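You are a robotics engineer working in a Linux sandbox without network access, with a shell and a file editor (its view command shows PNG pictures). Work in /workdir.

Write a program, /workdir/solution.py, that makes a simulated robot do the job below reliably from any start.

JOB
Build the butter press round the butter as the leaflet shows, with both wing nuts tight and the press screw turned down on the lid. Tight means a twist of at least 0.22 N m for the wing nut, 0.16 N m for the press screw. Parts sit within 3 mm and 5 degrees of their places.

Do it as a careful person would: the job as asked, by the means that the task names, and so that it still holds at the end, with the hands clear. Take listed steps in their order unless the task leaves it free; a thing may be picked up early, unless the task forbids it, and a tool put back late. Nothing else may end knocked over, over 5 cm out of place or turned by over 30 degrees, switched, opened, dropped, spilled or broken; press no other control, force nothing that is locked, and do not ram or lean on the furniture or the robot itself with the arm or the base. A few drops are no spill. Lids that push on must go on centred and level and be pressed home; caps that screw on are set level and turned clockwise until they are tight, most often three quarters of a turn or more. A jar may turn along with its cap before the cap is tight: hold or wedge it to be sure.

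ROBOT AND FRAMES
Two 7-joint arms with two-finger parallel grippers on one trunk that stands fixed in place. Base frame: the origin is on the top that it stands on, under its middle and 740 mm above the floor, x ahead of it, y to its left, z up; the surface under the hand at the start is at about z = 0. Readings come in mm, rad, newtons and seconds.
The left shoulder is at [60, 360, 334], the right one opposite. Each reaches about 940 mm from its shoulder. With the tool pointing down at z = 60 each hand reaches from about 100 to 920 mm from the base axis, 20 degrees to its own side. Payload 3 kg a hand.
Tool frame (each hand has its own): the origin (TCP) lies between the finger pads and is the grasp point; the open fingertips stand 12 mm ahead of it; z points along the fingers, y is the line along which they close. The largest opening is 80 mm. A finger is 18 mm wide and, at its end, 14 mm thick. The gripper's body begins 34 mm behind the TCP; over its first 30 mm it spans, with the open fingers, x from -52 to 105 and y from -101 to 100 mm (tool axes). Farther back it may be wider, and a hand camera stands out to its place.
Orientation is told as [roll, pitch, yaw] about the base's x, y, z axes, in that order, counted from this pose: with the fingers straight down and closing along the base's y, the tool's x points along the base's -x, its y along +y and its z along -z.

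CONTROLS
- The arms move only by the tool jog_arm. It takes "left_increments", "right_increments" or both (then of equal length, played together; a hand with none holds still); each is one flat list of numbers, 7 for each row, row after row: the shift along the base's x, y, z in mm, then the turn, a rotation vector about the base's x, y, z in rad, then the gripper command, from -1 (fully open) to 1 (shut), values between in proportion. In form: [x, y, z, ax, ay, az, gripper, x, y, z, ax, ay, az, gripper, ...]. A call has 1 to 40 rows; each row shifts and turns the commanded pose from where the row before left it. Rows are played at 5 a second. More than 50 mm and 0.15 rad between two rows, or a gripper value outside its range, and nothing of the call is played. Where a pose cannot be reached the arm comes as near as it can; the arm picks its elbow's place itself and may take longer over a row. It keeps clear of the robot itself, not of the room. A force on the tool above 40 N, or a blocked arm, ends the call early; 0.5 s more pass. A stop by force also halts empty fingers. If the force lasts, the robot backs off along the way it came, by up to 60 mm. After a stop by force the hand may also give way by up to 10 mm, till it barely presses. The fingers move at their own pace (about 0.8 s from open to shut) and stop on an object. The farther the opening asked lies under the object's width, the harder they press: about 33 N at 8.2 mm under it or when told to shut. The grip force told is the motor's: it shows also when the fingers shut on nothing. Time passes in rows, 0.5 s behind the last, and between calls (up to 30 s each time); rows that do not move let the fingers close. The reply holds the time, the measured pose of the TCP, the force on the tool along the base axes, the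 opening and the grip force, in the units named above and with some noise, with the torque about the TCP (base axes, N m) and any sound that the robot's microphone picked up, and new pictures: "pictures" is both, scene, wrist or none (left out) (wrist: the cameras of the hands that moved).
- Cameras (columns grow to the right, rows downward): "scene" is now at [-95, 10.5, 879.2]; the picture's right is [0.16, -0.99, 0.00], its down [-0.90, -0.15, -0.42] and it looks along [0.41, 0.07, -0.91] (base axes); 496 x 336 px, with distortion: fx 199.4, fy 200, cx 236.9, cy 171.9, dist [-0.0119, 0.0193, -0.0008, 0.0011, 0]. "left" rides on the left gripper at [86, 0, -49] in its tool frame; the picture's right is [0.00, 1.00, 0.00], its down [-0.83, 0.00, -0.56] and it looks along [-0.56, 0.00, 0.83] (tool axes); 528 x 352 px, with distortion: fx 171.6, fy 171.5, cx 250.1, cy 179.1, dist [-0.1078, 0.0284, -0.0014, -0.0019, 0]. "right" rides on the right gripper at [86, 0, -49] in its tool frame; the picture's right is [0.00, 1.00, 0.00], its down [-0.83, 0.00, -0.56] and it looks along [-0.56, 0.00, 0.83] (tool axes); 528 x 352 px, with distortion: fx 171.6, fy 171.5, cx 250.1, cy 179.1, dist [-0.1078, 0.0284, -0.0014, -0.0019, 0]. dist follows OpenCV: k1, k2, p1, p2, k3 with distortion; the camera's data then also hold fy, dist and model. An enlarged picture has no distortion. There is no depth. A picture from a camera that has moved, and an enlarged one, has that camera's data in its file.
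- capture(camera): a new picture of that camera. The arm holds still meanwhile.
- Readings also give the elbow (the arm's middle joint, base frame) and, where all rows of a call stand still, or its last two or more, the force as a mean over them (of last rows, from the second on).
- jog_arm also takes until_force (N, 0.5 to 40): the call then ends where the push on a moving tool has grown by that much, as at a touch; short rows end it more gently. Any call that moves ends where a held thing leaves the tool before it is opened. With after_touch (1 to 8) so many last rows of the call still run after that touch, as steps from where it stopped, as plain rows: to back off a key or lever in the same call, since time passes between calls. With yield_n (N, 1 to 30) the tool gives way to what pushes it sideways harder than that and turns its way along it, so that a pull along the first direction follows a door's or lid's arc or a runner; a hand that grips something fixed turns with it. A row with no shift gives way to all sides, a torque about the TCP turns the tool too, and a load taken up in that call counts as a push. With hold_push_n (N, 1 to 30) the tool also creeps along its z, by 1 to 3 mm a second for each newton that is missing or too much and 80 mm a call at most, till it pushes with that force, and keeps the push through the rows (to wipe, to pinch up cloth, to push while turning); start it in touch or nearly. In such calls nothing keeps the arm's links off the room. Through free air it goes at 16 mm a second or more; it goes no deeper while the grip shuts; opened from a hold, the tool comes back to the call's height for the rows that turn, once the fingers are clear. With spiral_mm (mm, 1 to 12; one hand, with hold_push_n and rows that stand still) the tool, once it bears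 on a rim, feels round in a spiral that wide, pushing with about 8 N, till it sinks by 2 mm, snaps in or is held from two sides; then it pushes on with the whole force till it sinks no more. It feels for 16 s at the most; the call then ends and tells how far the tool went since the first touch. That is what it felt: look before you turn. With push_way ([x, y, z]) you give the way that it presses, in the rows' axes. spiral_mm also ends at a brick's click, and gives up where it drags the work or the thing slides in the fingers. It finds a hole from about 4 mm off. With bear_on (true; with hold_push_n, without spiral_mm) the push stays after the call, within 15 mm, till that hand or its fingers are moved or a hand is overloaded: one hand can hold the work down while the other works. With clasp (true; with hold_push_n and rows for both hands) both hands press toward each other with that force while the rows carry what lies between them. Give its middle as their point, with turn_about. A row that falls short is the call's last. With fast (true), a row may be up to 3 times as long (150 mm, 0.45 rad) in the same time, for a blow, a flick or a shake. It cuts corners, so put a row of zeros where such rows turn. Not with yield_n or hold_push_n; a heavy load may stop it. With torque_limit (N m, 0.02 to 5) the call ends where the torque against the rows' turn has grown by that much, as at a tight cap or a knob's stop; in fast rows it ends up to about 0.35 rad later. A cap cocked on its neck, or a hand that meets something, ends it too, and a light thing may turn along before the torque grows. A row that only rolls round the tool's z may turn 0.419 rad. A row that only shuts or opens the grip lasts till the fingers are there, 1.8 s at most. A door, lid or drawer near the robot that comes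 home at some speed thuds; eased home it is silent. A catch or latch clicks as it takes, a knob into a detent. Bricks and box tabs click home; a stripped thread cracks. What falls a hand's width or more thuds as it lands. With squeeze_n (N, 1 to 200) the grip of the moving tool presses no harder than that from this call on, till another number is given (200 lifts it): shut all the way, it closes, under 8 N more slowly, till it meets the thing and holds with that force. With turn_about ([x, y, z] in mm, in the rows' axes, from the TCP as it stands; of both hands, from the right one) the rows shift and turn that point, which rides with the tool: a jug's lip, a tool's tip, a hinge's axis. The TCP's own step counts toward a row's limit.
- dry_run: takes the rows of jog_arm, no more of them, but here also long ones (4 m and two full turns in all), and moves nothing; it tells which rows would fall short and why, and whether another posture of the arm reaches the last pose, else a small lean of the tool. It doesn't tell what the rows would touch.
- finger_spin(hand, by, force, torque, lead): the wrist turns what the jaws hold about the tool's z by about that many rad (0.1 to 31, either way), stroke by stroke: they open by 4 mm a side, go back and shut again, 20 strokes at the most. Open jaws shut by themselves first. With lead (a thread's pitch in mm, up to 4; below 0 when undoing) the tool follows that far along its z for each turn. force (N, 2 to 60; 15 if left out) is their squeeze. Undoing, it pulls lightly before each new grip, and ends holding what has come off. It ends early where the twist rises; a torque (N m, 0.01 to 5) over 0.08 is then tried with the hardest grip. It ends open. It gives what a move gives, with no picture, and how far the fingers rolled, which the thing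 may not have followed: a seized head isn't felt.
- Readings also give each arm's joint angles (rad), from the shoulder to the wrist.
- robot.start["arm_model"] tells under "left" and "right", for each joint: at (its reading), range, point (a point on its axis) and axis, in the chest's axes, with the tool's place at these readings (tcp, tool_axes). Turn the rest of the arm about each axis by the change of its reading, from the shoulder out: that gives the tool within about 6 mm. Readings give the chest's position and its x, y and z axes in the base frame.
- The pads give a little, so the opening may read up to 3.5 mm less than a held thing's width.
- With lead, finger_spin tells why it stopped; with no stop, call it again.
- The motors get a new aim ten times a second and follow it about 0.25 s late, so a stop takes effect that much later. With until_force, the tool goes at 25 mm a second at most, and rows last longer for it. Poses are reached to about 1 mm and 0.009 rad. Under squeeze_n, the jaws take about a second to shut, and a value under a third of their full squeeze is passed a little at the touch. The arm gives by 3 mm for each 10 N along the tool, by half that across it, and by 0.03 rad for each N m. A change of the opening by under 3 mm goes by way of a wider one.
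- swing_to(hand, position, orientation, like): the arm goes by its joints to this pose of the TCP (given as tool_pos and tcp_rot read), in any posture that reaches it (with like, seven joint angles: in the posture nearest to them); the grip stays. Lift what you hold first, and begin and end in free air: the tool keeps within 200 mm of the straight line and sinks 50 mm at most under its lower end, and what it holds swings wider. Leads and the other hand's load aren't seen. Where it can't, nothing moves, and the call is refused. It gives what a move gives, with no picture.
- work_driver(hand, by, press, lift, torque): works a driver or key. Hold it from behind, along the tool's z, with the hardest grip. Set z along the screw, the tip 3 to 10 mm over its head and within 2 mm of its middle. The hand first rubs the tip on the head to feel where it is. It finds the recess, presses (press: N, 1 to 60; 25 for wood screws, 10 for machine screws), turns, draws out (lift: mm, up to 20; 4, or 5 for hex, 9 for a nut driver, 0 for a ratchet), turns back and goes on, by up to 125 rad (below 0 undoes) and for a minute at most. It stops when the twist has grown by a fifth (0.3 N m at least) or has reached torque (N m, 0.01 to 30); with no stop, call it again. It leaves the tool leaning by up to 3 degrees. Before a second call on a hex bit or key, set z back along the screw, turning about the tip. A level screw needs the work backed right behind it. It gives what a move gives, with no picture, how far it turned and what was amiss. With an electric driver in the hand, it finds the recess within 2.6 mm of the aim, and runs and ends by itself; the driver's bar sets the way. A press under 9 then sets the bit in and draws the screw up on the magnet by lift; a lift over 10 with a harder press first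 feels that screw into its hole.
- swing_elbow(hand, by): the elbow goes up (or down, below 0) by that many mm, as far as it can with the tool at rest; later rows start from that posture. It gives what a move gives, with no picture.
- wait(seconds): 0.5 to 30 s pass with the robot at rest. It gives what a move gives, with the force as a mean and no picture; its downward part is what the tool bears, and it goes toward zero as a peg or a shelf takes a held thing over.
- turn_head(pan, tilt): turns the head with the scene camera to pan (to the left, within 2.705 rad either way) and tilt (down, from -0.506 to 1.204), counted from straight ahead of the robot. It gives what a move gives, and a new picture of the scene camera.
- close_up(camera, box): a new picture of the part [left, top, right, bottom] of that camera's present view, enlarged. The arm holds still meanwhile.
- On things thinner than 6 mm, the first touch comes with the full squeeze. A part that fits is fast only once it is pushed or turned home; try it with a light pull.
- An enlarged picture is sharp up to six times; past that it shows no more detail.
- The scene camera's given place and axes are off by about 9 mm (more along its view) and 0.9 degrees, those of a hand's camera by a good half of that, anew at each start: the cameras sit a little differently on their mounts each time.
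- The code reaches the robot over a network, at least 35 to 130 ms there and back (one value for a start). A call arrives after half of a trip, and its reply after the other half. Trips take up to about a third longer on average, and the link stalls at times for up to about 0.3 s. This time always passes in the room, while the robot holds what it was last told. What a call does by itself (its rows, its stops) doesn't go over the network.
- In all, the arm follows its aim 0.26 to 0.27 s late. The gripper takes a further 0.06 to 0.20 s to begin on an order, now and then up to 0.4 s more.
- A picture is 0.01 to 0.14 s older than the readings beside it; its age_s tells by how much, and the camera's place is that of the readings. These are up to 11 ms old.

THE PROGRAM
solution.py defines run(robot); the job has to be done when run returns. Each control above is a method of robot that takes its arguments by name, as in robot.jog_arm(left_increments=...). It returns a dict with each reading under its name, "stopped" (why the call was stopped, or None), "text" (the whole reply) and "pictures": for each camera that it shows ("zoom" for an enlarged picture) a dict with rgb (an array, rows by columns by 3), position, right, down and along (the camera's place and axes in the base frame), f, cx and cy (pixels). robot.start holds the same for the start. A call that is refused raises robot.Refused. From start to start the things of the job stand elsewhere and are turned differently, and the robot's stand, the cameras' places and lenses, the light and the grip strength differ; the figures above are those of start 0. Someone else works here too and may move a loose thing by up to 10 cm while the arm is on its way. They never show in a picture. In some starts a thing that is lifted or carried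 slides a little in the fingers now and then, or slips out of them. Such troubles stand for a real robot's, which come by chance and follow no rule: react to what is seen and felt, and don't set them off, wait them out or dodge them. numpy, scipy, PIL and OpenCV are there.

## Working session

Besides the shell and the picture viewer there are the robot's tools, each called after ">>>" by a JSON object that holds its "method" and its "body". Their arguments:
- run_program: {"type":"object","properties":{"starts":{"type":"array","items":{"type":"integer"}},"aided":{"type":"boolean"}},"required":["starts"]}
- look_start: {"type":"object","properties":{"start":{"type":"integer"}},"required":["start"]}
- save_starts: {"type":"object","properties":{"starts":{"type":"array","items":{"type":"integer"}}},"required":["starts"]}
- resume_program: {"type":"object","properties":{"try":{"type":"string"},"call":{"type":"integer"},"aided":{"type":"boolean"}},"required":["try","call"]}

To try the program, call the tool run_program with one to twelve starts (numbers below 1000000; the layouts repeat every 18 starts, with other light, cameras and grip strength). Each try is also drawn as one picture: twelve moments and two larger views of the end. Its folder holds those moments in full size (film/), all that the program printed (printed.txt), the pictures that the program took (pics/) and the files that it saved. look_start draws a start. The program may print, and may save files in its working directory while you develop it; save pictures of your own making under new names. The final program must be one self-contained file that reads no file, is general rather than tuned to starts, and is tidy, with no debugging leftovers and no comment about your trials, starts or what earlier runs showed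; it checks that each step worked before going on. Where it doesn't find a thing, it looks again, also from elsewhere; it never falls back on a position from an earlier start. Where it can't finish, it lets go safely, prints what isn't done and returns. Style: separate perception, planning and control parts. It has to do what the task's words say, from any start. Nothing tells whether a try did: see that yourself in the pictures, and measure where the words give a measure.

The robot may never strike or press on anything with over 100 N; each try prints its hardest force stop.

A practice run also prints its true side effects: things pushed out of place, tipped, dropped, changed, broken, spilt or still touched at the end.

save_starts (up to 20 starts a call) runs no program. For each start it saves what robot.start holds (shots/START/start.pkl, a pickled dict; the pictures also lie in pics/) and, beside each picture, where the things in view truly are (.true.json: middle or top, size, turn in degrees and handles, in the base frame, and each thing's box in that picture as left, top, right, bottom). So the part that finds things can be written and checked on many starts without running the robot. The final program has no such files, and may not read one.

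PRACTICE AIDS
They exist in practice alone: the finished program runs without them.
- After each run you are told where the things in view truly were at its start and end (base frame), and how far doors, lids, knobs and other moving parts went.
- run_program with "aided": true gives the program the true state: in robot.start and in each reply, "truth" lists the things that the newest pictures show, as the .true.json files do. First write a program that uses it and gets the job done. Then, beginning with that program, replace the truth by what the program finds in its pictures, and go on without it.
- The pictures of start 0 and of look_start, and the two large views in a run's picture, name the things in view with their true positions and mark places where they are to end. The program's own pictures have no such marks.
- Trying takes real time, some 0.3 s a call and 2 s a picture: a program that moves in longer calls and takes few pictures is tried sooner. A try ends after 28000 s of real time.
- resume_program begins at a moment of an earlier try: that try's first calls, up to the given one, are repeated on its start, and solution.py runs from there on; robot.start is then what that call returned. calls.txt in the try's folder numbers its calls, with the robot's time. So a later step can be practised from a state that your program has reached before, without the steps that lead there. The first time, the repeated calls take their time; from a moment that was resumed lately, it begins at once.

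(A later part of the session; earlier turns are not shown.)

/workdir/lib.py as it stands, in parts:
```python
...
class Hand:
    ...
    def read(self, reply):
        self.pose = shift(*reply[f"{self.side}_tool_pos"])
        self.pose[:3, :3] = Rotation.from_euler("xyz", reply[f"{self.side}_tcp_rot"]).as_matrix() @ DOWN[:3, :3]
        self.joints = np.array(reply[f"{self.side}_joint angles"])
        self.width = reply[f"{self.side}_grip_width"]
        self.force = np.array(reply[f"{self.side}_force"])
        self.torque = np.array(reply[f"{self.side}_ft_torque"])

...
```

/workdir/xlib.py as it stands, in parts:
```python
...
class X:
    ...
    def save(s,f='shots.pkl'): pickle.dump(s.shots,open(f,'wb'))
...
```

```bash
cd /workdir && sed -n 120,131p runs/042_start144/calls.txt | cut -c1-220; cat x15.py | head -30; cat build.py | head -40; grep -h " insert \[" runs/04[26]_*/log.txt | wc -l
```

```text
120 240.9 s close_up
121 243.0 s jog_arm
122 246.6 s jog_arm
123 248.5 s jog_arm
124 249.9 s jog_arm
125 251.0 s jog_arm
126 253.1 s jog_arm
127 254.8 s jog_arm
128 256.4 s jog_arm
129 257.7 s jog_arm
130 257.8 s close_up
131 258.0 s close_up
def _work(self):
    self.persist(self.calibrate); self.persist(self.survey)
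    self.persist(self.fit_part, STEPS['plate'])
Job.work = _work
import glob,sys,re
def text(files): return ''.join(open(f).read() for f in files)
src=text(sorted(glob.glob('/workdir/src/[a-y]_*.py')))
dev=open('/workdir/dev.py').read()
open('/workdir/lib.py','w').write(src+dev+'\ndef note(*a): pass\n')
if len(sys.argv)>1:
    if sys.argv[1]=='final': out=''.join(l for l in src.splitlines(True) if not l.rstrip().endswith('# DEBUG'))
    else:
        out=src+dev
        if len(sys.argv)>2 and sys.argv[2]!='-': out=out.replace('RESUME = None','RESUME = %r'%('/workdir/runs/'+sys.argv[2]))
        out+=text(sys.argv[3:])
    open('/workdir/solution.py','w').write(out)
310
```

```bash
cd /workdir && cat > m4.py <<'E'
import glob,re,numpy as np,collections
G=collections.defaultdict(list)
for d in sorted(glob.glob('runs/04[26]_*')+glob.glob('runs/039_*')):
    try: log=open(d+'/log.txt').read().splitlines()
    except: continue
    name=None;b=0
    for l in log:
        w=l.split()
        if len(w)>3 and w[2]=='plan': name=w[3]; b=0
        if len(w)>3 and w[2]=='binds': b+=1
        if len(w)>3 and w[2]=='insert' and w[3]!='early':
            v=[[float(x) for x in s.split()] for s in re.findall(r'\[(.*?)\]',l)]
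            G[name].append((v[0][2],v[1][2],b,d[5:]))
for k,v in G.items():
    a=np.array([x[:3] for x in v]); ok=a[:,0]<{'nut':9.3,'screw':18.8}.get(k,1.8)
    print(k,len(v),'not in',(~ok).sum(),'gap %.2f+-%.2f'%(a[ok,0].mean(),a[ok,0].std()),'min',np.sort(a[:,0])[:6],'binds',(a[:,2]>0).sum())
    if k in('side','end'): print([x for x in v if x[0]<-1.2 or x[2]])
E
python m4.py
```

```text
plate 38 not in 2 gap 0.10+-0.25 min [-0.62 -0.41 -0.27 -0.27 -0.16 -0.14] binds 6
butter 35 not in 0 gap 0.22+-0.48 min [-0.69 -0.53 -0.26 -0.22 -0.22 -0.19] binds 0
side 82 not in 14 gap -0.31+-0.50 min [-2.03 -1.69 -1.37 -1.29 -0.88 -0.85] binds 17
[(-1.69, 2.1, 1, '042_start144'), (2.93, 2.1, 2, '042_start144'), (0.79, 1.7, 3, '042_start144'), (-0.83, 2.2, 1, '042_start167'), (3.9, 2.9, 2, '042_start170'), (-0.09, 0.9, 2, '042_start170'), (-0.62, 2.1, 1, '042_start173'), (-1.29, 15.9, 2, '042_start174'), (2.97, 1.1, 2, '046_start318'), (-0.05, 0.7, 2, '046_start318'), (-0.67, 2.2, 1, '046_start319'), (2.07, -0.1, 2, '046_start322'), (0.22, 0.7, 2, '046_start322'), (-1.37, 1.4, 1, '046_start323'), (1.96, 1.6, 2, '046_start323'), (0.16, 0.0, 2, '046_start323'), (-2.03, 11.1, 1, '046_start327')]
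end 68 not in 0 gap 0.42+-0.30 min [-0.22 -0.17 -0.04 -0.04 -0.02  0.02] binds 1
[(1.6, 0.5, 2, '046_start328')]
clamp 70 not in 1 gap 0.54+-0.35 min [-0.73 -0.25 -0.08  0.07  0.08  0.13] binds 2
lid 34 not in 0 gap -0.10+-0.19 min [-0.58 -0.34 -0.32 -0.31 -0.31 -0.28] binds 0
crossbar 35 not in 1 gap -0.09+-0.20 min [-0.57 -0.36 -0.35 -0.35 -0.34 -0.26] binds 0
nut 75 not in 9 gap 7.46+-0.19 min [6.9 7.1 7.1 7.1 7.2 7.2] binds 19
screw 31 not in 0 gap 16.56+-0.59 min [15.4 16.  16.  16.  16.1 16.1] binds 1
```

```bash
cd /workdir && for r in 042_start167 042_start170 042_start173 042_start174 046_start318 046_start319 046_start322 046_start323; do echo $r; awk '$3=="plan"{p=$4} p=="side" && ($3=="sight"||$3=="binds"||$3=="insert"||$3=="stop"){print}' runs/$r/log.txt | grep -B1 -A1 binds | sed 's/\.00\b//g' | cut -c1-170; done; for r in runs/039_*; do awk '$3=="plan"{p=$4} p=="side" && ($3=="insert"){print}' $r/log.txt | cut -c1-100; done | head -30
```

```text
042_start167
 127  232.1 sight 0.81 [-0.14 0.68] [-0.07 0.46 -0.17](-2 1 -1) v124 v127 <side [344.1 58.2 90.7] 104.6 err [-0.06 -0.62 0.67] -0.4 t1>
 131  240.7   binds [1.30 -2.66 3.2](-3 -3 1) [-2.10 0.40 1.20]
 133  243.8 insert [0.40 -0.96 -0.83](-4 -3 4) [-1 3.1 2.20] [-0.06 -0.02 0.03]
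042_start170
 112  236.2 sight 0.72 [-0.92 0.61] [-0.45 -0.95 -0.10](5 -4 1) v108 v112 <side [291.7 73.3 91.8] -94.1 err [-0.10 -0.64 -0.20] -0.1 t1>
 116  244.9   binds [-0.01 0.34 4.0](-7 -7 -2) [1 -2.50 1]
 118  247.2   binds [0.99 -0.16 3.8](-1 5 -5) [0.20 -1 1.30]
 120  249.9 insert [1.09 -1.26 3.9](0 3 -2) [-1.10 1.30 2.90] [0.11 -0.02 -0.04]
042_start173
 151  283.8 sight 0.73 [0.63 1.13] [0.21 0.70 -0.09](-4 2 -3) v147 v151 <side [280.5 38.2 91.8] -87.6 err [0.39 0.16 0.79] 0.4 t1>
 155  292.8   binds [0.87 -3.6 3.1](4 -4 -1) [-0.60 0.50 1.40]
 157  295.8 insert [0.37 -1.47 -0.62](1 -4 3) [-0.50 3.1 2.10] [0 -0.02 0]
042_start174
 152  299.6 sight 0.86 [-0.39 -0.26] [-0.15 0.41 -0.01](-0 -2 5) v149 v152 <side [303.6 57.9 91.9] 75.5 err [-0.36 -0.06 -0.09] -0.5 t0>
 156  308.3   binds [1.68 2.86 3.2](-5 4 3) [-0.60 1.60 1.70]
 158  310.9   binds [1.78 2.96 2.81](-1 3 3) [-0.70 -0.70 0.60]
 160  313.7 insert [0.98 0.76 -1.29](-2 5 3) [-3.0 -4.1 15.9] [0.09 0.07 0.07]
046_start318
 155  321.3 sight 0.81 [-0.05 0.05] [0.68 0.23 4.5](-1 1 -4) v152 v155 <side [304.9 59.8 87.5] 75.6 err [-0.26 0.87 0.47] -0.4 t0>
 159  330.2   binds [0.70 2.51 3.8](-1 -5 5) [0.10 -0.50 -1.30]
 161  333.4   binds [1.20 2.41 3.2](-1 -5 5) [0.20 0.20 1.90]
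 163  336.4 insert [1.70 2.31 2.97](-0 -5 5) [-0.40 0.20 1.10] [0.02 0.02 -0.02]
046_start319
 191  377.8 sight 0.82 [-0.41 0.09] [-0.41 -0.09 -0.33](0 -2 4) v188 v191 <side [375.1 76.7 90.6] 87.9 err [0.01 -0.09 0.63] -0.1 t0>
 195  386.6   binds [1.23 -2.64 2.93](-6 -1 -1) [-1.70 -0.50 -1.80]
 197  389.5 insert [1.23 -1.34 -0.67](-4 -1 0) [-0.90 4.0 2.20] [0.15 0.08 0.08]
046_start322
 147  296.3 sight 0.77 [-0.09 0.30] [0.23 0.15 -0.27](-1 -2 -4) v144 v147 <side [314.7 63.8 91.6] 115.8 err [-0.31 0.89 -0.43] -0.2 t0>
 151  305.7   binds [-0.65 1.25 2.47](-2 0 4) [-1.40 3.8 2.60]
 153  308.6   binds [-0.45 1.45 2.27](-2 0 2) [-1.50 0.80 2.40]
 155  311.5 insert [-0.55 1.55 2.07](-2 0 2) [-0.20 -0.10 -0.10] [-0.02 0 0]
046_start323
 124  247.5 sight 0.79 [0.03 0.07] [-0.05 -0.08 -0.33](-0 -1 -0) v120 v124 <side [299.2 88.1 91.5] -89.9 err [0.01 0.18 0.53] 0.1 t0>
 128  256.1   binds [0.95 1.41 2.53](-5 -2 2) [0.40 -0.50 -0.60]
 130  259.0 insert [0.15 -1.19 -1.37](2 -0 3) [-1.10 0.40 1.40] [-0.05 0.03 0]
 152  303.2 sight 0.77 [-0.67 -0.46] [0.06 -0.10 -0.26](-2 1 -2) v149 v152 <side [367.6 91.7 90.2] 90.2 err [-0.67 -0.30 0.16] 0.2 t1>
 156  312.2   binds [0.88 1.67 4.1](-2 0 6) [1.20 3.0 1.60]
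 158  315.5   binds [0.88 1.67 2.26](-4 0 5) [1.50 2.10 2.30]
 160  318.4 insert [1.28 1.77 1.96](-1 3 4) [-1.10 1.40 1.60] [0.04 0.02 0.02]
 162  315.9 insert [0.80 -0.00 -0.51](-1 2 -2) [-0.40 -0.20 -1.10] [0.00 0.01 -0.01]
 188  368.8 insert [-0.10 0.11 -0.16](-5 -6 0) [0.40 -0.60 1.70] [-0.05 -0.01 0.01]
 132  267.4 insert [0.50 0.14 -0.72](-2 -6 2) [-0.90 0.90 2.60] [-0.15 0.00 -0.05]
 158  321.4 insert [-0.52 -0.07 -0.39](2 -6 3) [-0.20 0.00 1.70] [0.00 0.00 0.01]
 195  378.5 insert [-0.05 0.21 -0.38](-2 1 -3) [-0.90 -2.10 1.30] [-0.10 0.02 0.03]
 221  433.3 insert [-0.42 -0.18 -0.03](1 2 2) [0.00 -0.30 0.50] [0.04 0.04 -0.02]
 123  230.0 insert [0.88 -0.29 -0.38](-1 2 2) [0.30 -1.20 1.00] [-0.01 -0.01 -0.02]
 149  281.9 insert [0.19 -0.32 -0.20](2 -3 -0) [0.00 0.60 0.30] [-0.01 0.00 -0.01]
 213  410.1 insert [0.51 -0.32 -0.04](0 -2 2) [0.40 0.50 -0.40] [0.00 -0.02 0.01]
 240  465.4 insert [1.22 1.62 2.52](1 -1 7) [1.70 3.6 1.50] [0.04 -0.07 0.00]
 248  479.8 insert [0.04 0.13 0.16](-3 3 1) [0.20 -0.10 1.20] [0.00 0.05 0.02]
 139  297.7 insert [0.21 -0.80 -0.55](-3 4 2) [0.10 0.10 0.30] [-0.06 -0.01 -0.04]
 165  353.5 insert [0.61 -0.19 -0.81](-4 -3 5) [0.50 1.10 0.20] [-0.08 0.00 0.00]
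 151  308.5 insert [0.94 2.33 3.8](5 4 0) [-0.10 -0.70 -1.70] [0.00 -0.02 0.01]
 159  323.5 insert [1.09 -3.5 2.95](-4 -3 -1) [0.80 0.30 0.50] [-0.04 -0.01 -0.03]
 168  338.9 insert [0.11 -2.94 4.9](2 -0 -1) [0.20 -0.60 -0.20] [0.06 -0.03 0.01]
 174  350.2 insert [0.18 0.33 9.1](-3 -1 -0) [-0.10 2.40 1.50] [0.02 0.01 0.00]
 181  362.8 insert [0.15 0.28 0.35](-0 2 5) [-0.20 -0.20 1.90] [0.11 0.03 0.04]
 440  887.1 insert [0.37 1.54 3.2](-0 2 -2) [0.20 -0.50 -1.00] [0.00 0.00 -0.02]
 449  902.9 insert [0.07 0.68 2.82](1 2 0) [0.40 1.70 0.80] [-0.01 -0.04 0.02]
 457  917.9 insert [0.44 -3.8 3.5](-4 -8 -1) [0.30 0.00 -0.30] [-0.08 -0.07 0.06]
 465  932.5 insert [1.01 3.0 4.6](-6 4 0) [0.50 2.40 1.90] [-0.07 -0.02 -0.05]
 473  946.6 insert [1.42 -0.48 0.33](1 -1 -2) [-0.30 1.80 0.90] [-0.02 -0.01 -0.05]
 204  386.2 insert [0.28 0.16 -0.48](-5 4 2) [0.20 -0.60 0.50] [-0.01 -0.05 0.01]
 230  441.0 insert [0.61 0.12 -0.38](1 -2 -2) [-0.60 0.60 1.80] [-0.03 0.01 0.07]
 113  233.5 insert [0.39 -0.74 -0.14](-0 -1 1) [2.00 -0.60 0.50] [-0.02 -0.06 -0.06]
 139  286.1 insert [0.52 -0.54 -0.25](-3 2 -0) [-0.30 0.70 0.60] [0.04 -0.02 -0.01]
 158  311.4 insert [0.64 -0.29 -0.28](-0 1 4) [-1.10 1.00 0.30] [0.05 0.01 0.05]
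 183  362.6 insert [0.20 -0.19 -0.46](0 -5 1) [-1.50 1.50 1.40] [-0.03 0.02 0.16]
 134  263.1 insert [-0.13 -0.39 0.78](-3 -4 -0) [-0.40 -0.20 0.60] [0.04 -0.02 0.01]
```

```bash
cd /workdir && cat > solution.py <<'E'
import numpy as np
from PIL import Image
def run(robot):
    def state(tag):
        r = robot.capture(camera='left')
        print(tag, [(t['name'][:7], t['centre']) for t in r['truth'] if t['name'] in ('butter block','press board')], r['left_tool_pos'], r['left_force'], r['left_grip_width'])
        z = robot.close_up(camera='right', box=[200, 130, 320, 210])['pictures']['zoom']['rgb']
        Image.fromarray(z).save(tag + '.png')
    state('a')
    robot.jog_arm(left_increments=[0,0,1.0,0,0,0,1, 0,0,0.7,0,0,0,1, 0,0,0,0,0,0,1])
    state('b')
    robot.jog_arm(left_increments=[0,0,0,0,0,0,1-21/40])
    state('c')
    robot.jog_arm(left_increments=[0,0,6,0,0,0,1-21/40]*4)
    state('d')
    r = robot.capture(camera='left'); print([(t['name'], t['centre']) for t in r['truth'] if 'side' in t['name']])
E
```

```text
(no output)
```

>>> {"method": "resume_program", "body": {"try": "042_start144", "call": 126, "aided": true}}

```text
start 144: the program crashed; ended at 253 s after 1 calls; force stops 0; side effects: press side0 is still touched; picture: runs/047_start144/film.png
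truly, at the start (base frame, mm): press board middle [291.0, 64.0, 79.0], turned -100.0 degrees; pattern plate middle [258.0, 298.0, 9.0], turned -82.0 degrees; butter block middle [237.0, 472.0, 24.0], turned -117.0 degrees; long mould side middle [409.0, 325.0, 45.0], turned -100.0 degrees; short mould end middle [471.0, -159.0, 40.0], turned -86.0 degrees; brass clamp middle [357.0, -133.0, 18.0], turned -82.0 degrees; long mould side middle [460.0, 316.0, 45.0], turned -100.0 degrees; short mould end middle [475.0, -218.0, 40.0], turned -86.0 degrees; brass clamp middle [169.0, -180.0, 18.0], turned -121.0 degrees; pressing lid middle [366.0, -233.0, 17.0], turned -74.0 degrees; crossbar middle [463.0, 74.0, 11.0], turned -81.0 degrees; wing nut middle [167.0, -255.0, 11.0], turned -70.0 degrees; press screw middle [479.0, -276.0, 44.0], turned -86.0 degrees; grooved block middle [435.0, 320.0, 9.0], turned -100.0 degrees; holding block middle [475.0, -218.0, 12.0], turned -86.0 degrees; leaflet middle [621.0, 122.0, 133.0], turned -87.0 degrees
truly, at the end (base frame, mm): press board middle [291.0, 64.0, 79.0], turned -100.0 degrees; pattern plate middle [291.0, 64.0, 31.0], turned -100.0 degrees; butter block middle [291.0, 65.0, 60.0], turned -100.0 degrees; long mould side middle [257.0, 69.0, 55.0], turned -100.0 degrees; short mould end middle [471.0, -159.0, 40.0], turned -86.0 degrees; brass clamp middle [357.0, -133.0, 18.0], turned -82.0 degrees; long mould side middle [460.0, 316.0, 45.0], turned -100.0 degrees; short mould end middle [475.0, -218.0, 40.0], turned -86.0 degrees; brass clamp middle [169.0, -180.0, 18.0], turned -121.0 degrees; pressing lid middle [366.0, -233.0, 17.0], turned -74.0 degrees; crossbar middle [447.0, 12.0, 11.0], turned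 -75.0 degrees; wing nut middle [272.0, -255.0, 11.0], turned -57.0 degrees; wing nut middle [167.0, -255.0, 11.0], turned -70.0 degrees; press screw middle [479.0, -276.0, 44.0], turned -86.0 degrees; grooved block middle [435.0, 320.0, 9.0], turned -100.0 degrees; holding block middle [475.0, -218.0, 12.0], turned -86.0 degrees
Traceback (most recent call last):
  File "solution.py", line 9, in run
    state('a')
    ~~~~~^^^^^
  File "solution.py", line 6, in state
    print(tag, [(t['name'][:7], t['centre']) for t in r['truth'] if t['name'] in ('butter block','press board')], r['left_tool_pos'], r['left_force'], r['left_grip_width'])
                                                                                                                  ~^^^^^^^^^^^^^^^^^
KeyError: 'left_tool_pos'
```

```bash
cd /workdir && cat > solution.py <<'E'
import numpy as np
from PIL import Image
def run(robot):
    def state(tag, m):
        r = robot.capture(camera='left')
        print(tag, [(t['name'][:7], t['centre']) for t in r['truth'] if t['name'] in ('butter block','long mould side')], m.get('left_tool_pos'), m.get('left_force'), m.get('left_grip_width'))
        z = robot.close_up(camera='right', box=[200, 130, 320, 210])['pictures']['zoom']['rgb']
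        Image.fromarray(z).save(tag + '.png')
    state('a', robot.start)
    state('b', robot.jog_arm(left_increments=[0,0,1.0,0,0,0,1, 0,0,0.7,0,0,0,1, 0,0,0,0,0,0,1]))
    state('c', robot.jog_arm(left_increments=[0,0,0,0,0,0,1-21/40]))
    state('d', robot.jog_arm(left_increments=[0,0,6,0,0,0,1-21/40]*4))
E
```

```text
(no output)
```

>>> {"method": "resume_program", "body": {"try": "042_start144", "call": 126, "aided": true}}

```text
start 144: the program ran to its end; ended at 259 s after 11 calls; force stops 0; side effects: none; picture: runs/048_start144/film.png
truly, at the start (base frame, mm): press board middle [291.0, 64.0, 79.0], turned -100.0 degrees; pattern plate middle [258.0, 298.0, 9.0], turned -82.0 degrees; butter block middle [237.0, 472.0, 24.0], turned -117.0 degrees; long mould side middle [409.0, 325.0, 45.0], turned -100.0 degrees; short mould end middle [471.0, -159.0, 40.0], turned -86.0 degrees; brass clamp middle [357.0, -133.0, 18.0], turned -82.0 degrees; long mould side middle [460.0, 316.0, 45.0], turned -100.0 degrees; short mould end middle [475.0, -218.0, 40.0], turned -86.0 degrees; brass clamp middle [169.0, -180.0, 18.0], turned -121.0 degrees; pressing lid middle [366.0, -233.0, 17.0], turned -74.0 degrees; crossbar middle [463.0, 74.0, 11.0], turned -81.0 degrees; wing nut middle [167.0, -255.0, 11.0], turned -70.0 degrees; press screw middle [479.0, -276.0, 44.0], turned -86.0 degrees; grooved block middle [435.0, 320.0, 9.0], turned -100.0 degrees; holding block middle [475.0, -218.0, 12.0], turned -86.0 degrees; leaflet middle [621.0, 122.0, 133.0], turned -87.0 degrees
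truly, at the end (base frame, mm): press board middle [291.0, 64.0, 79.0], turned -100.0 degrees; pattern plate middle [291.0, 64.0, 31.0], turned -100.0 degrees; butter block middle [291.0, 65.0, 60.0], turned -100.0 degrees; long mould side middle [257.0, 70.0, 55.0], turned -100.0 degrees; short mould end middle [471.0, -159.0, 40.0], turned -86.0 degrees; brass clamp middle [357.0, -133.0, 18.0], turned -82.0 degrees; long mould side middle [460.0, 316.0, 45.0], turned -100.0 degrees; short mould end middle [475.0, -218.0, 40.0], turned -86.0 degrees; brass clamp middle [169.0, -180.0, 18.0], turned -121.0 degrees; pressing lid middle [366.0, -233.0, 17.0], turned -74.0 degrees; crossbar middle [447.0, 12.0, 11.0], turned -75.0 degrees; wing nut middle [272.0, -255.0, 11.0], turned -57.0 degrees; wing nut middle [167.0, -255.0, 11.0], turned -70.0 degrees; press screw middle [479.0, -276.0, 44.0], turned -86.0 degrees; grooved block middle [435.0, 320.0, 9.0], turned -100.0 degrees; holding block middle [475.0, -218.0, 12.0], turned -86.0 degrees
a [('butter ', [291.0, 65.0, 60.0]), ('long mo', [257.0, 69.0, 55.0]), ('long mo', [460.0, 316.0, 45.0])] [257.5, 69.5, 92.4] [0.6, 3.4, 1.5] 13.9
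b [('butter ', [291.0, 65.0, 60.0]), ('long mo', [257.0, 69.0, 57.0]), ('long mo', [460.0, 316.0, 45.0])] [256.7, 68.5, 94.5] [0.1, 2.0, -2.7] 13.9
c [('butter ', [291.0, 65.0, 60.0]), ('long mo', [257.0, 70.0, 55.0]), ('long mo', [460.0, 316.0, 45.0])] [256.8, 67.2, 94.7] [0.2, 0.2, -0.3] 20.7
d [('butter ', [291.0, 65.0, 60.0]), ('long mo', [257.0, 70.0, 55.0]), ('long mo', [460.0, 316.0, 45.0])] [257.2, 67.5, 117.7] [-0.1, -0.4, 0.7] 20.7
```

```bash
cd /workdir && cat dev.py; sed -n 185,313p src/c_perception.py
```

```text
import pickle, time, traceback, os, copy
RESUME = None
_log, _views, _state = [], [], dict(calls=0, clock=0, truth=None, job=None)
NAMES={'press board':'board','pattern plate':'plate','butter block':'butter','long mould side':'side','short mould end':'end','brass clamp':'clamp','pressing lid':'lid','crossbar':'crossbar','wing nut':'nut','press screw':'screw','grooved block':'rack','holding block':'block','butter dish':'dish'}
def _fmt(a):
    if isinstance(a, Thing):
        s = f"<{a.name} {_fmt(a.pose[:3,3])} {np.degrees(heading(a.pose)):.1f}"
        c = [t for t in _state['truth'] or [] if NAMES.get(t['name']) == a.name]
        if c:
            t = min(c, key=lambda t: norm(np.array(t['centre']) - a.centre()))
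            s += f" err {_fmt(a.centre() - t['centre'])} {(np.degrees(heading(a.pose)) - t['yaw'] + 90) % 180 - 90:.1f} t{t['tilt']}"
        return s + ">"
    if isinstance(a, View): return f"v{a.number}"
    if isinstance(a, np.ndarray) and a.shape == (6,): return _fmt(a[:3]) + '(' + ' '.join('%.0f' % (1000 * v) for v in a[3:]) + ')'
    if isinstance(a, (list, tuple, np.ndarray)): return '[' + ' '.join(_fmt(v) for v in a) + ']'
    if isinstance(a, (float, np.floating)): return ('%.2f' if abs(a) < 3 else '%.1f') % a
    return str(a)
def note(*a):
    if a[0] in ('refine',): return
    _out.write(f"{_state['calls']:4d} {_state['clock']:6.1f} " + ' '.join(_fmt(x) for x in a) + '\n'); _out.flush()
    for v in a:
        if isinstance(v, View) and _state['job'] and _state['job'].press:
            _views.append((a[0], v.number, [copy.copy(t) for t in _state['job'].scene], [copy.copy(t) for t in a if isinstance(t, Thing)], v.mount.pose.copy()))
_shots = {}
_look = Hand.look
def _logged_look(self, points):
    v = _look(self, points); v.number = _state['calls']
    _shots[v.number] = dict(pic=_state['pic'], hand=self.side, pose=self.pose, width=self.width, mount=self.mount.pose, truth=_state['truth'])
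    return v
Hand.look = _logged_look
class Proxy:
    def __init__(s, robot): s._r, s.start, s.Refused = robot, robot.start, robot.Refused
    def __getattr__(s, name):
        if name.startswith('_'): raise AttributeError(name)
        def call(**k):
            _state['calls'] += 1
            r = getattr(s._r, name)(**k)
            _state['clock'] = r.get('clock', _state['clock'])
            for line in r.get('text', '').splitlines():
                if any(w in line.lower() for w in ('sound', 'heard', 'thud', 'click', 'crack', 'slid', 'gave way')): note('TEXT', name, line[:250])
            if r.get('pictures'):
                _state['pic'] = list(r['pictures'].values())[0]
                if r.get('truth'): _state['truth'] = r['truth']
            return r
        return call
def checkpoint(job):
    robots = [h.robot for h in job.hands]
    for h in job.hands: h.robot = None; h.arm.descents = {}; h.reply = None
    _dump((job, _state['calls']), f"state{_state['calls']}.pkl")
    for h, r in zip(job.hands, robots): h.robot = r
    note('CHECKPOINT')
_CLASSES = {c.__name__: c for c in (Job, Hand, Arm, Thing, Shape, Kind, Route, Plan, Grip, Step)}
class _P(pickle.Pickler):
    def persistent_id(s, o): return o.__name__ if isinstance(o, type) and _CLASSES.get(o.__name__) is o else None
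    def reducer_override(s, o):
        if _CLASSES.get(type(o).__name__) is type(o): return object.__new__, (type(o),), o.__dict__
        return NotImplemented
class _U(pickle.Unpickler):
    def persistent_load(s, n): return _CLASSES[n]
def _dump(o, f):
    with open(f, 'wb') as h: _P(h).dump(o)
def load(f):
    with open(f, 'rb') as h: return _U(h).load()
def run(robot):
    global _out
    _out = open('log.txt', 'w'); robot = Proxy(robot); t0 = time.time()
    if RESUME:
        job, _state['calls'] = load(RESUME)
        for h in job.hands: h.robot = robot
        for n, seats in job.open_seats.items(): seats[:] = [min(STEPS[n].seats, key=lambda x: norm((x - o)[:3, 3])) for o in seats]
        for t in job.things:
            if t.kind: t.kind = KINDS[t.name]; t.shape = t.kind.shape
    else: job = Job(robot)
    _state['job'] = job
    try: job.work()
    except Exception as e:
        note('FAILED', traceback.format_exc()); print('FAILED', repr(e))
    job.leave()
    note('END', time.time() - t0, time.process_time())
    for s in _shots.values(): s['pic'] = dict(s['pic'], rgb=cv2.imencode('.jpg', s['pic']['rgb'][..., ::-1], [1, 96, cv2.IMWRITE_JPEG_SAMPLING_FACTOR, cv2.IMWRITE_JPEG_SAMPLING_FACTOR_444])[1])
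    _dump((_shots, _views), 'views.pkl')
        cells = np.stack(np.meshgrid(*(np.arange(*ends, 10.0) for ends in self.REGION), [0.0]), -1).reshape(-1, 3)
        cells = cells[view.shows(cells), :2]
        axes = [np.arange(low, high, self.CELL) for low, high in zip(cells.min(0) - 10, cells.max(0) + 10)]
        self.grid = np.stack(np.meshgrid(*axes, indexing="ij"), -1)
        self.free = None
        self.claim([])

    def claim(self, things, margin=-1.5):
        """Leaves only those pixels free that neither the fingers nor these things cover."""
        self.free = np.pad(1 - self.view.cover(things + self.view.fingers, margin)[2:-2, 2:-2], 2)

    def redraw(self, image, height):
        return sample(image, self.view.project(np.dstack([self.grid, np.full(self.grid.shape[:2], height)])))

    def colour_map(self, colour, height):
        return self.redraw(self.likeness(colour) * self.free, height)

    def edge_maps(self, height):
        """For each direction, how surely an edge that runs that way passes through each cell."""
        if height not in self.maps:
            image = self.redraw(np.log(self.view.image + 20), height)
            x, y = (cv2.Sobel(image, cv2.CV_32F, *order) / 8 for order in ((0, 1), (1, 0)))
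            xx, xy, yy = (x * x).sum(2), (x * y).sum(2), (y * y).sum(2)
            ways = np.linspace(0, 2 * np.pi, self.DIRECTIONS, endpoint=False, dtype=np.float32)[:, None, None]
            along = (xx + yy) / 2 + (xx - yy) / 2 * np.cos(ways) + xy * np.sin(ways)
            self.maps[height] = (xx + yy - along) / (xx + yy + 5 * along + 0.04 ** 2)
        return self.maps[height]

    def gather(self, maps, layers, cells, points):
        """For each cell the mean over points, counted from that cell, each read from its layer of maps."""
        strides = [maps.shape[2], 1]
        offsets = layers * maps[0].size + np.round(points[:, :2] / self.CELL).astype(int) @ strides
        return maps.take(offsets[:, None] + cells @ strides, mode="clip").mean(0)

    def guesses(self, kind, count):
        """The likeliest poses of a standing thing of this kind, by its upper edges and its colours."""
        shape = kind.shape
        upper = (np.abs(shape.tangents[:, 2]) < 0.8) & ~shape.blocks(1e5 * UP, shape.points)
        upper &= shape.points[:, 2] > min(height for *_, height in kind.patches) - 3
        chosen = np.flatnonzero(upper)[::max(1, upper.sum() // 50)]
        points, slants = shape.points[chosen], np.arctan2(shape.tangents[chosen, 1], shape.tangents[chosen, 0])
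        heights, levels = np.unique(kind.foot + 2 * np.round(points[:, 2] / 2), return_inverse=True)
        edges = np.concatenate([self.edge_maps(height) for height in heights])
        tints = np.array([self.colour_map(colour, kind.foot + height) for colour, *_, height in kind.patches])
        spots = np.array([(x, y, k) for k, (_, xs, ys, _) in enumerate(kind.patches) for x in xs for y in ys])
        window = max(int(np.ptp(shape.corners()[:, :2], axis=0).min() / self.CELL), 15)
        cells = np.argwhere(cv2.blur(tints.max(0), (window, window)) > 0.04)
        best, best_yaw = np.zeros((2, *self.grid.shape[:2]), np.float32)
        steps = int(kind.period * np.hypot(*points[:, :2].T).max() / 3.5) + 1
        for yaw in np.linspace(0, min(kind.period, np.pi), steps, endpoint=False):
            tint = self.gather(tints, spots[:, 2], cells, apply(turn(z=yaw), spots))
            likely = cells[tint > 0.15]
            ways = np.round((slants + yaw) / np.pi * self.DIRECTIONS).astype(int) % self.DIRECTIONS
            score = self.gather(edges, levels * self.DIRECTIONS + ways, likely, apply(turn(z=yaw), points))
            score *= tint[tint > 0.15] ** 0.4
            better = score > best[tuple(likely.T)]
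            best[tuple(likely[better].T)], best_yaw[tuple(likely[better].T)] = score[better], yaw
        peaks = map(tuple, np.argwhere((best == cv2.dilate(best, np.ones((7, 7)))) & (best > 0.2)))
        peaks = sorted(peaks, key=lambda cell: -best[cell])[:count]
        return [shift(*self.grid[cell], kind.foot) @ turn(z=best_yaw[cell]) for cell in peaks]

    def tint(self, thing):
        """How well the thing's spots have their colours, from 0 to 1."""
        values = []
        for colour, xs, ys, height in thing.kind.patches:
            pixels = self.view.project(apply(thing.pose, list(itertools.product(xs, ys, [height]))))
            values.append(np.mean(sample(self.likeness(colour), pixels) * sample(self.free, pixels)))
        return float(np.prod(values) ** (1 / len(values)))

    def outlines(self, mask, least):
        """The table points of each patch of a mask that has at least so many square mm."""
        mask = cv2.morphologyEx(mask.astype(np.uint8), cv2.MORPH_OPEN, np.ones((2, 2)))
        count, labels = cv2.connectedComponents(mask)
        patches = (self.grid[labels == label] for label in range(1, count))
        return [patch for patch in patches if len(patch) * self.CELL ** 2 > least]

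    def leaflets(self):
        """The white sheets that lean away from the robot and out of the picture, found by their lower edges."""
        found = []
        for patch in self.outlines(self.colour_map(WHITE, 0) > 0.25, 2000):
            ys, first = np.unique(patch[:, 1], return_index=True)
            xs = patch[first, 0]
            slants = np.linspace(-0.4, 0.4, 81)
            gaps = xs - slants[:, None] * ys
            fronts = np.percentile(gaps, 25, axis=1)
            on_edge = np.abs(gaps - fronts[:, None]) < 3
            k = on_edge.sum(1).argmax()
            low, high = ys[on_edge[k]][[0, -1]]
            at_border = ~self.view.shows(np.c_[patch + [10, 0], np.zeros(len(patch))])
            if on_edge[k].sum() * self.CELL > 130 and xs.min() > 300 and at_border.sum() > 150:
                middle = (low + high) / 2
                pose = shift(fronts[k] + slants[k] * middle - 1, middle) @ turn(z=-slants[k]) @ turn(y=LEAFLET_LEAN)
                found.append(Thing("leaflet", Shape().solid((0, 60), span((high - low) / 2 + 2), (0, 300)), pose))
        return found

    def clutter(self, known):
        """Whatever is neither mat nor a known thing, as boxes to keep clear of."""
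        self.claim(known, margin=8)
        redness, _, brightness = self.view.colours[0].transpose(2, 0, 1)
        foreign = redness + 0.15 * brightness.clip(-0.3, 0.5) > 0.14
        found = []
        for patch in self.outlines(self.redraw(foreign * self.free, 0) > 0.5, 500):
            middle, size, degrees = cv2.minAreaRect(patch.astype(np.float32))
            shape = Shape().solid(span(size[0] / 2), span(size[1] / 2), (0, CLUTTER_HEIGHT))
            found.append(Thing("clutter", shape, shift(*middle) @ turn(z=np.radians(degrees))))
        return found


def best_fit(views, thing, scene, play, starts, pivot=shift()):
    """Fits the thing from several starting poses, keeps the best, and tells how well it agrees."""
    trials, others = [thing.at(pose) for pose in starts], [other for other in scene if other is not thing]
    for trial in trials:
        fit(views, [trial], {trial: play}, others, pivot=pivot)
    scores = [agreement(views, trial, others) for trial in trials]
    thing.pose = trials[int(np.argmax(scores))].pose
    return max(scores)


def settle(views, thing, scene, reach=0, spin=0.0, both_ways=True):
    """Fits a resting thing that may be so far off and so much turned; a standing one both ways round if they differ."""
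    pivot = shift(*thing.shape.centre()) @ inverse(righting(thing.pose[2, :3]))
    period, steps = thing.kind.period if is_upright(thing.pose) else np.pi, np.arange(-reach, reach + 1, 5)
    count = int(spin * np.ptp(thing.shape.corners()) / 15)
    yaws = list(np.arange(-count, count + 1) * spin / max(count, 1)) + [np.pi] * (both_ways and period > np.pi)
    starts = [thing.pose @ pivot @ shift(x, y) @ turn(z=yaw) @ inverse(pivot)
              for x, y, yaw in itertools.product(steps, steps, yaws)]
    return best_fit(views, thing, scene, ON_TABLE * [1, 1, 1, 1, 1, period > 0], starts, pivot)
```

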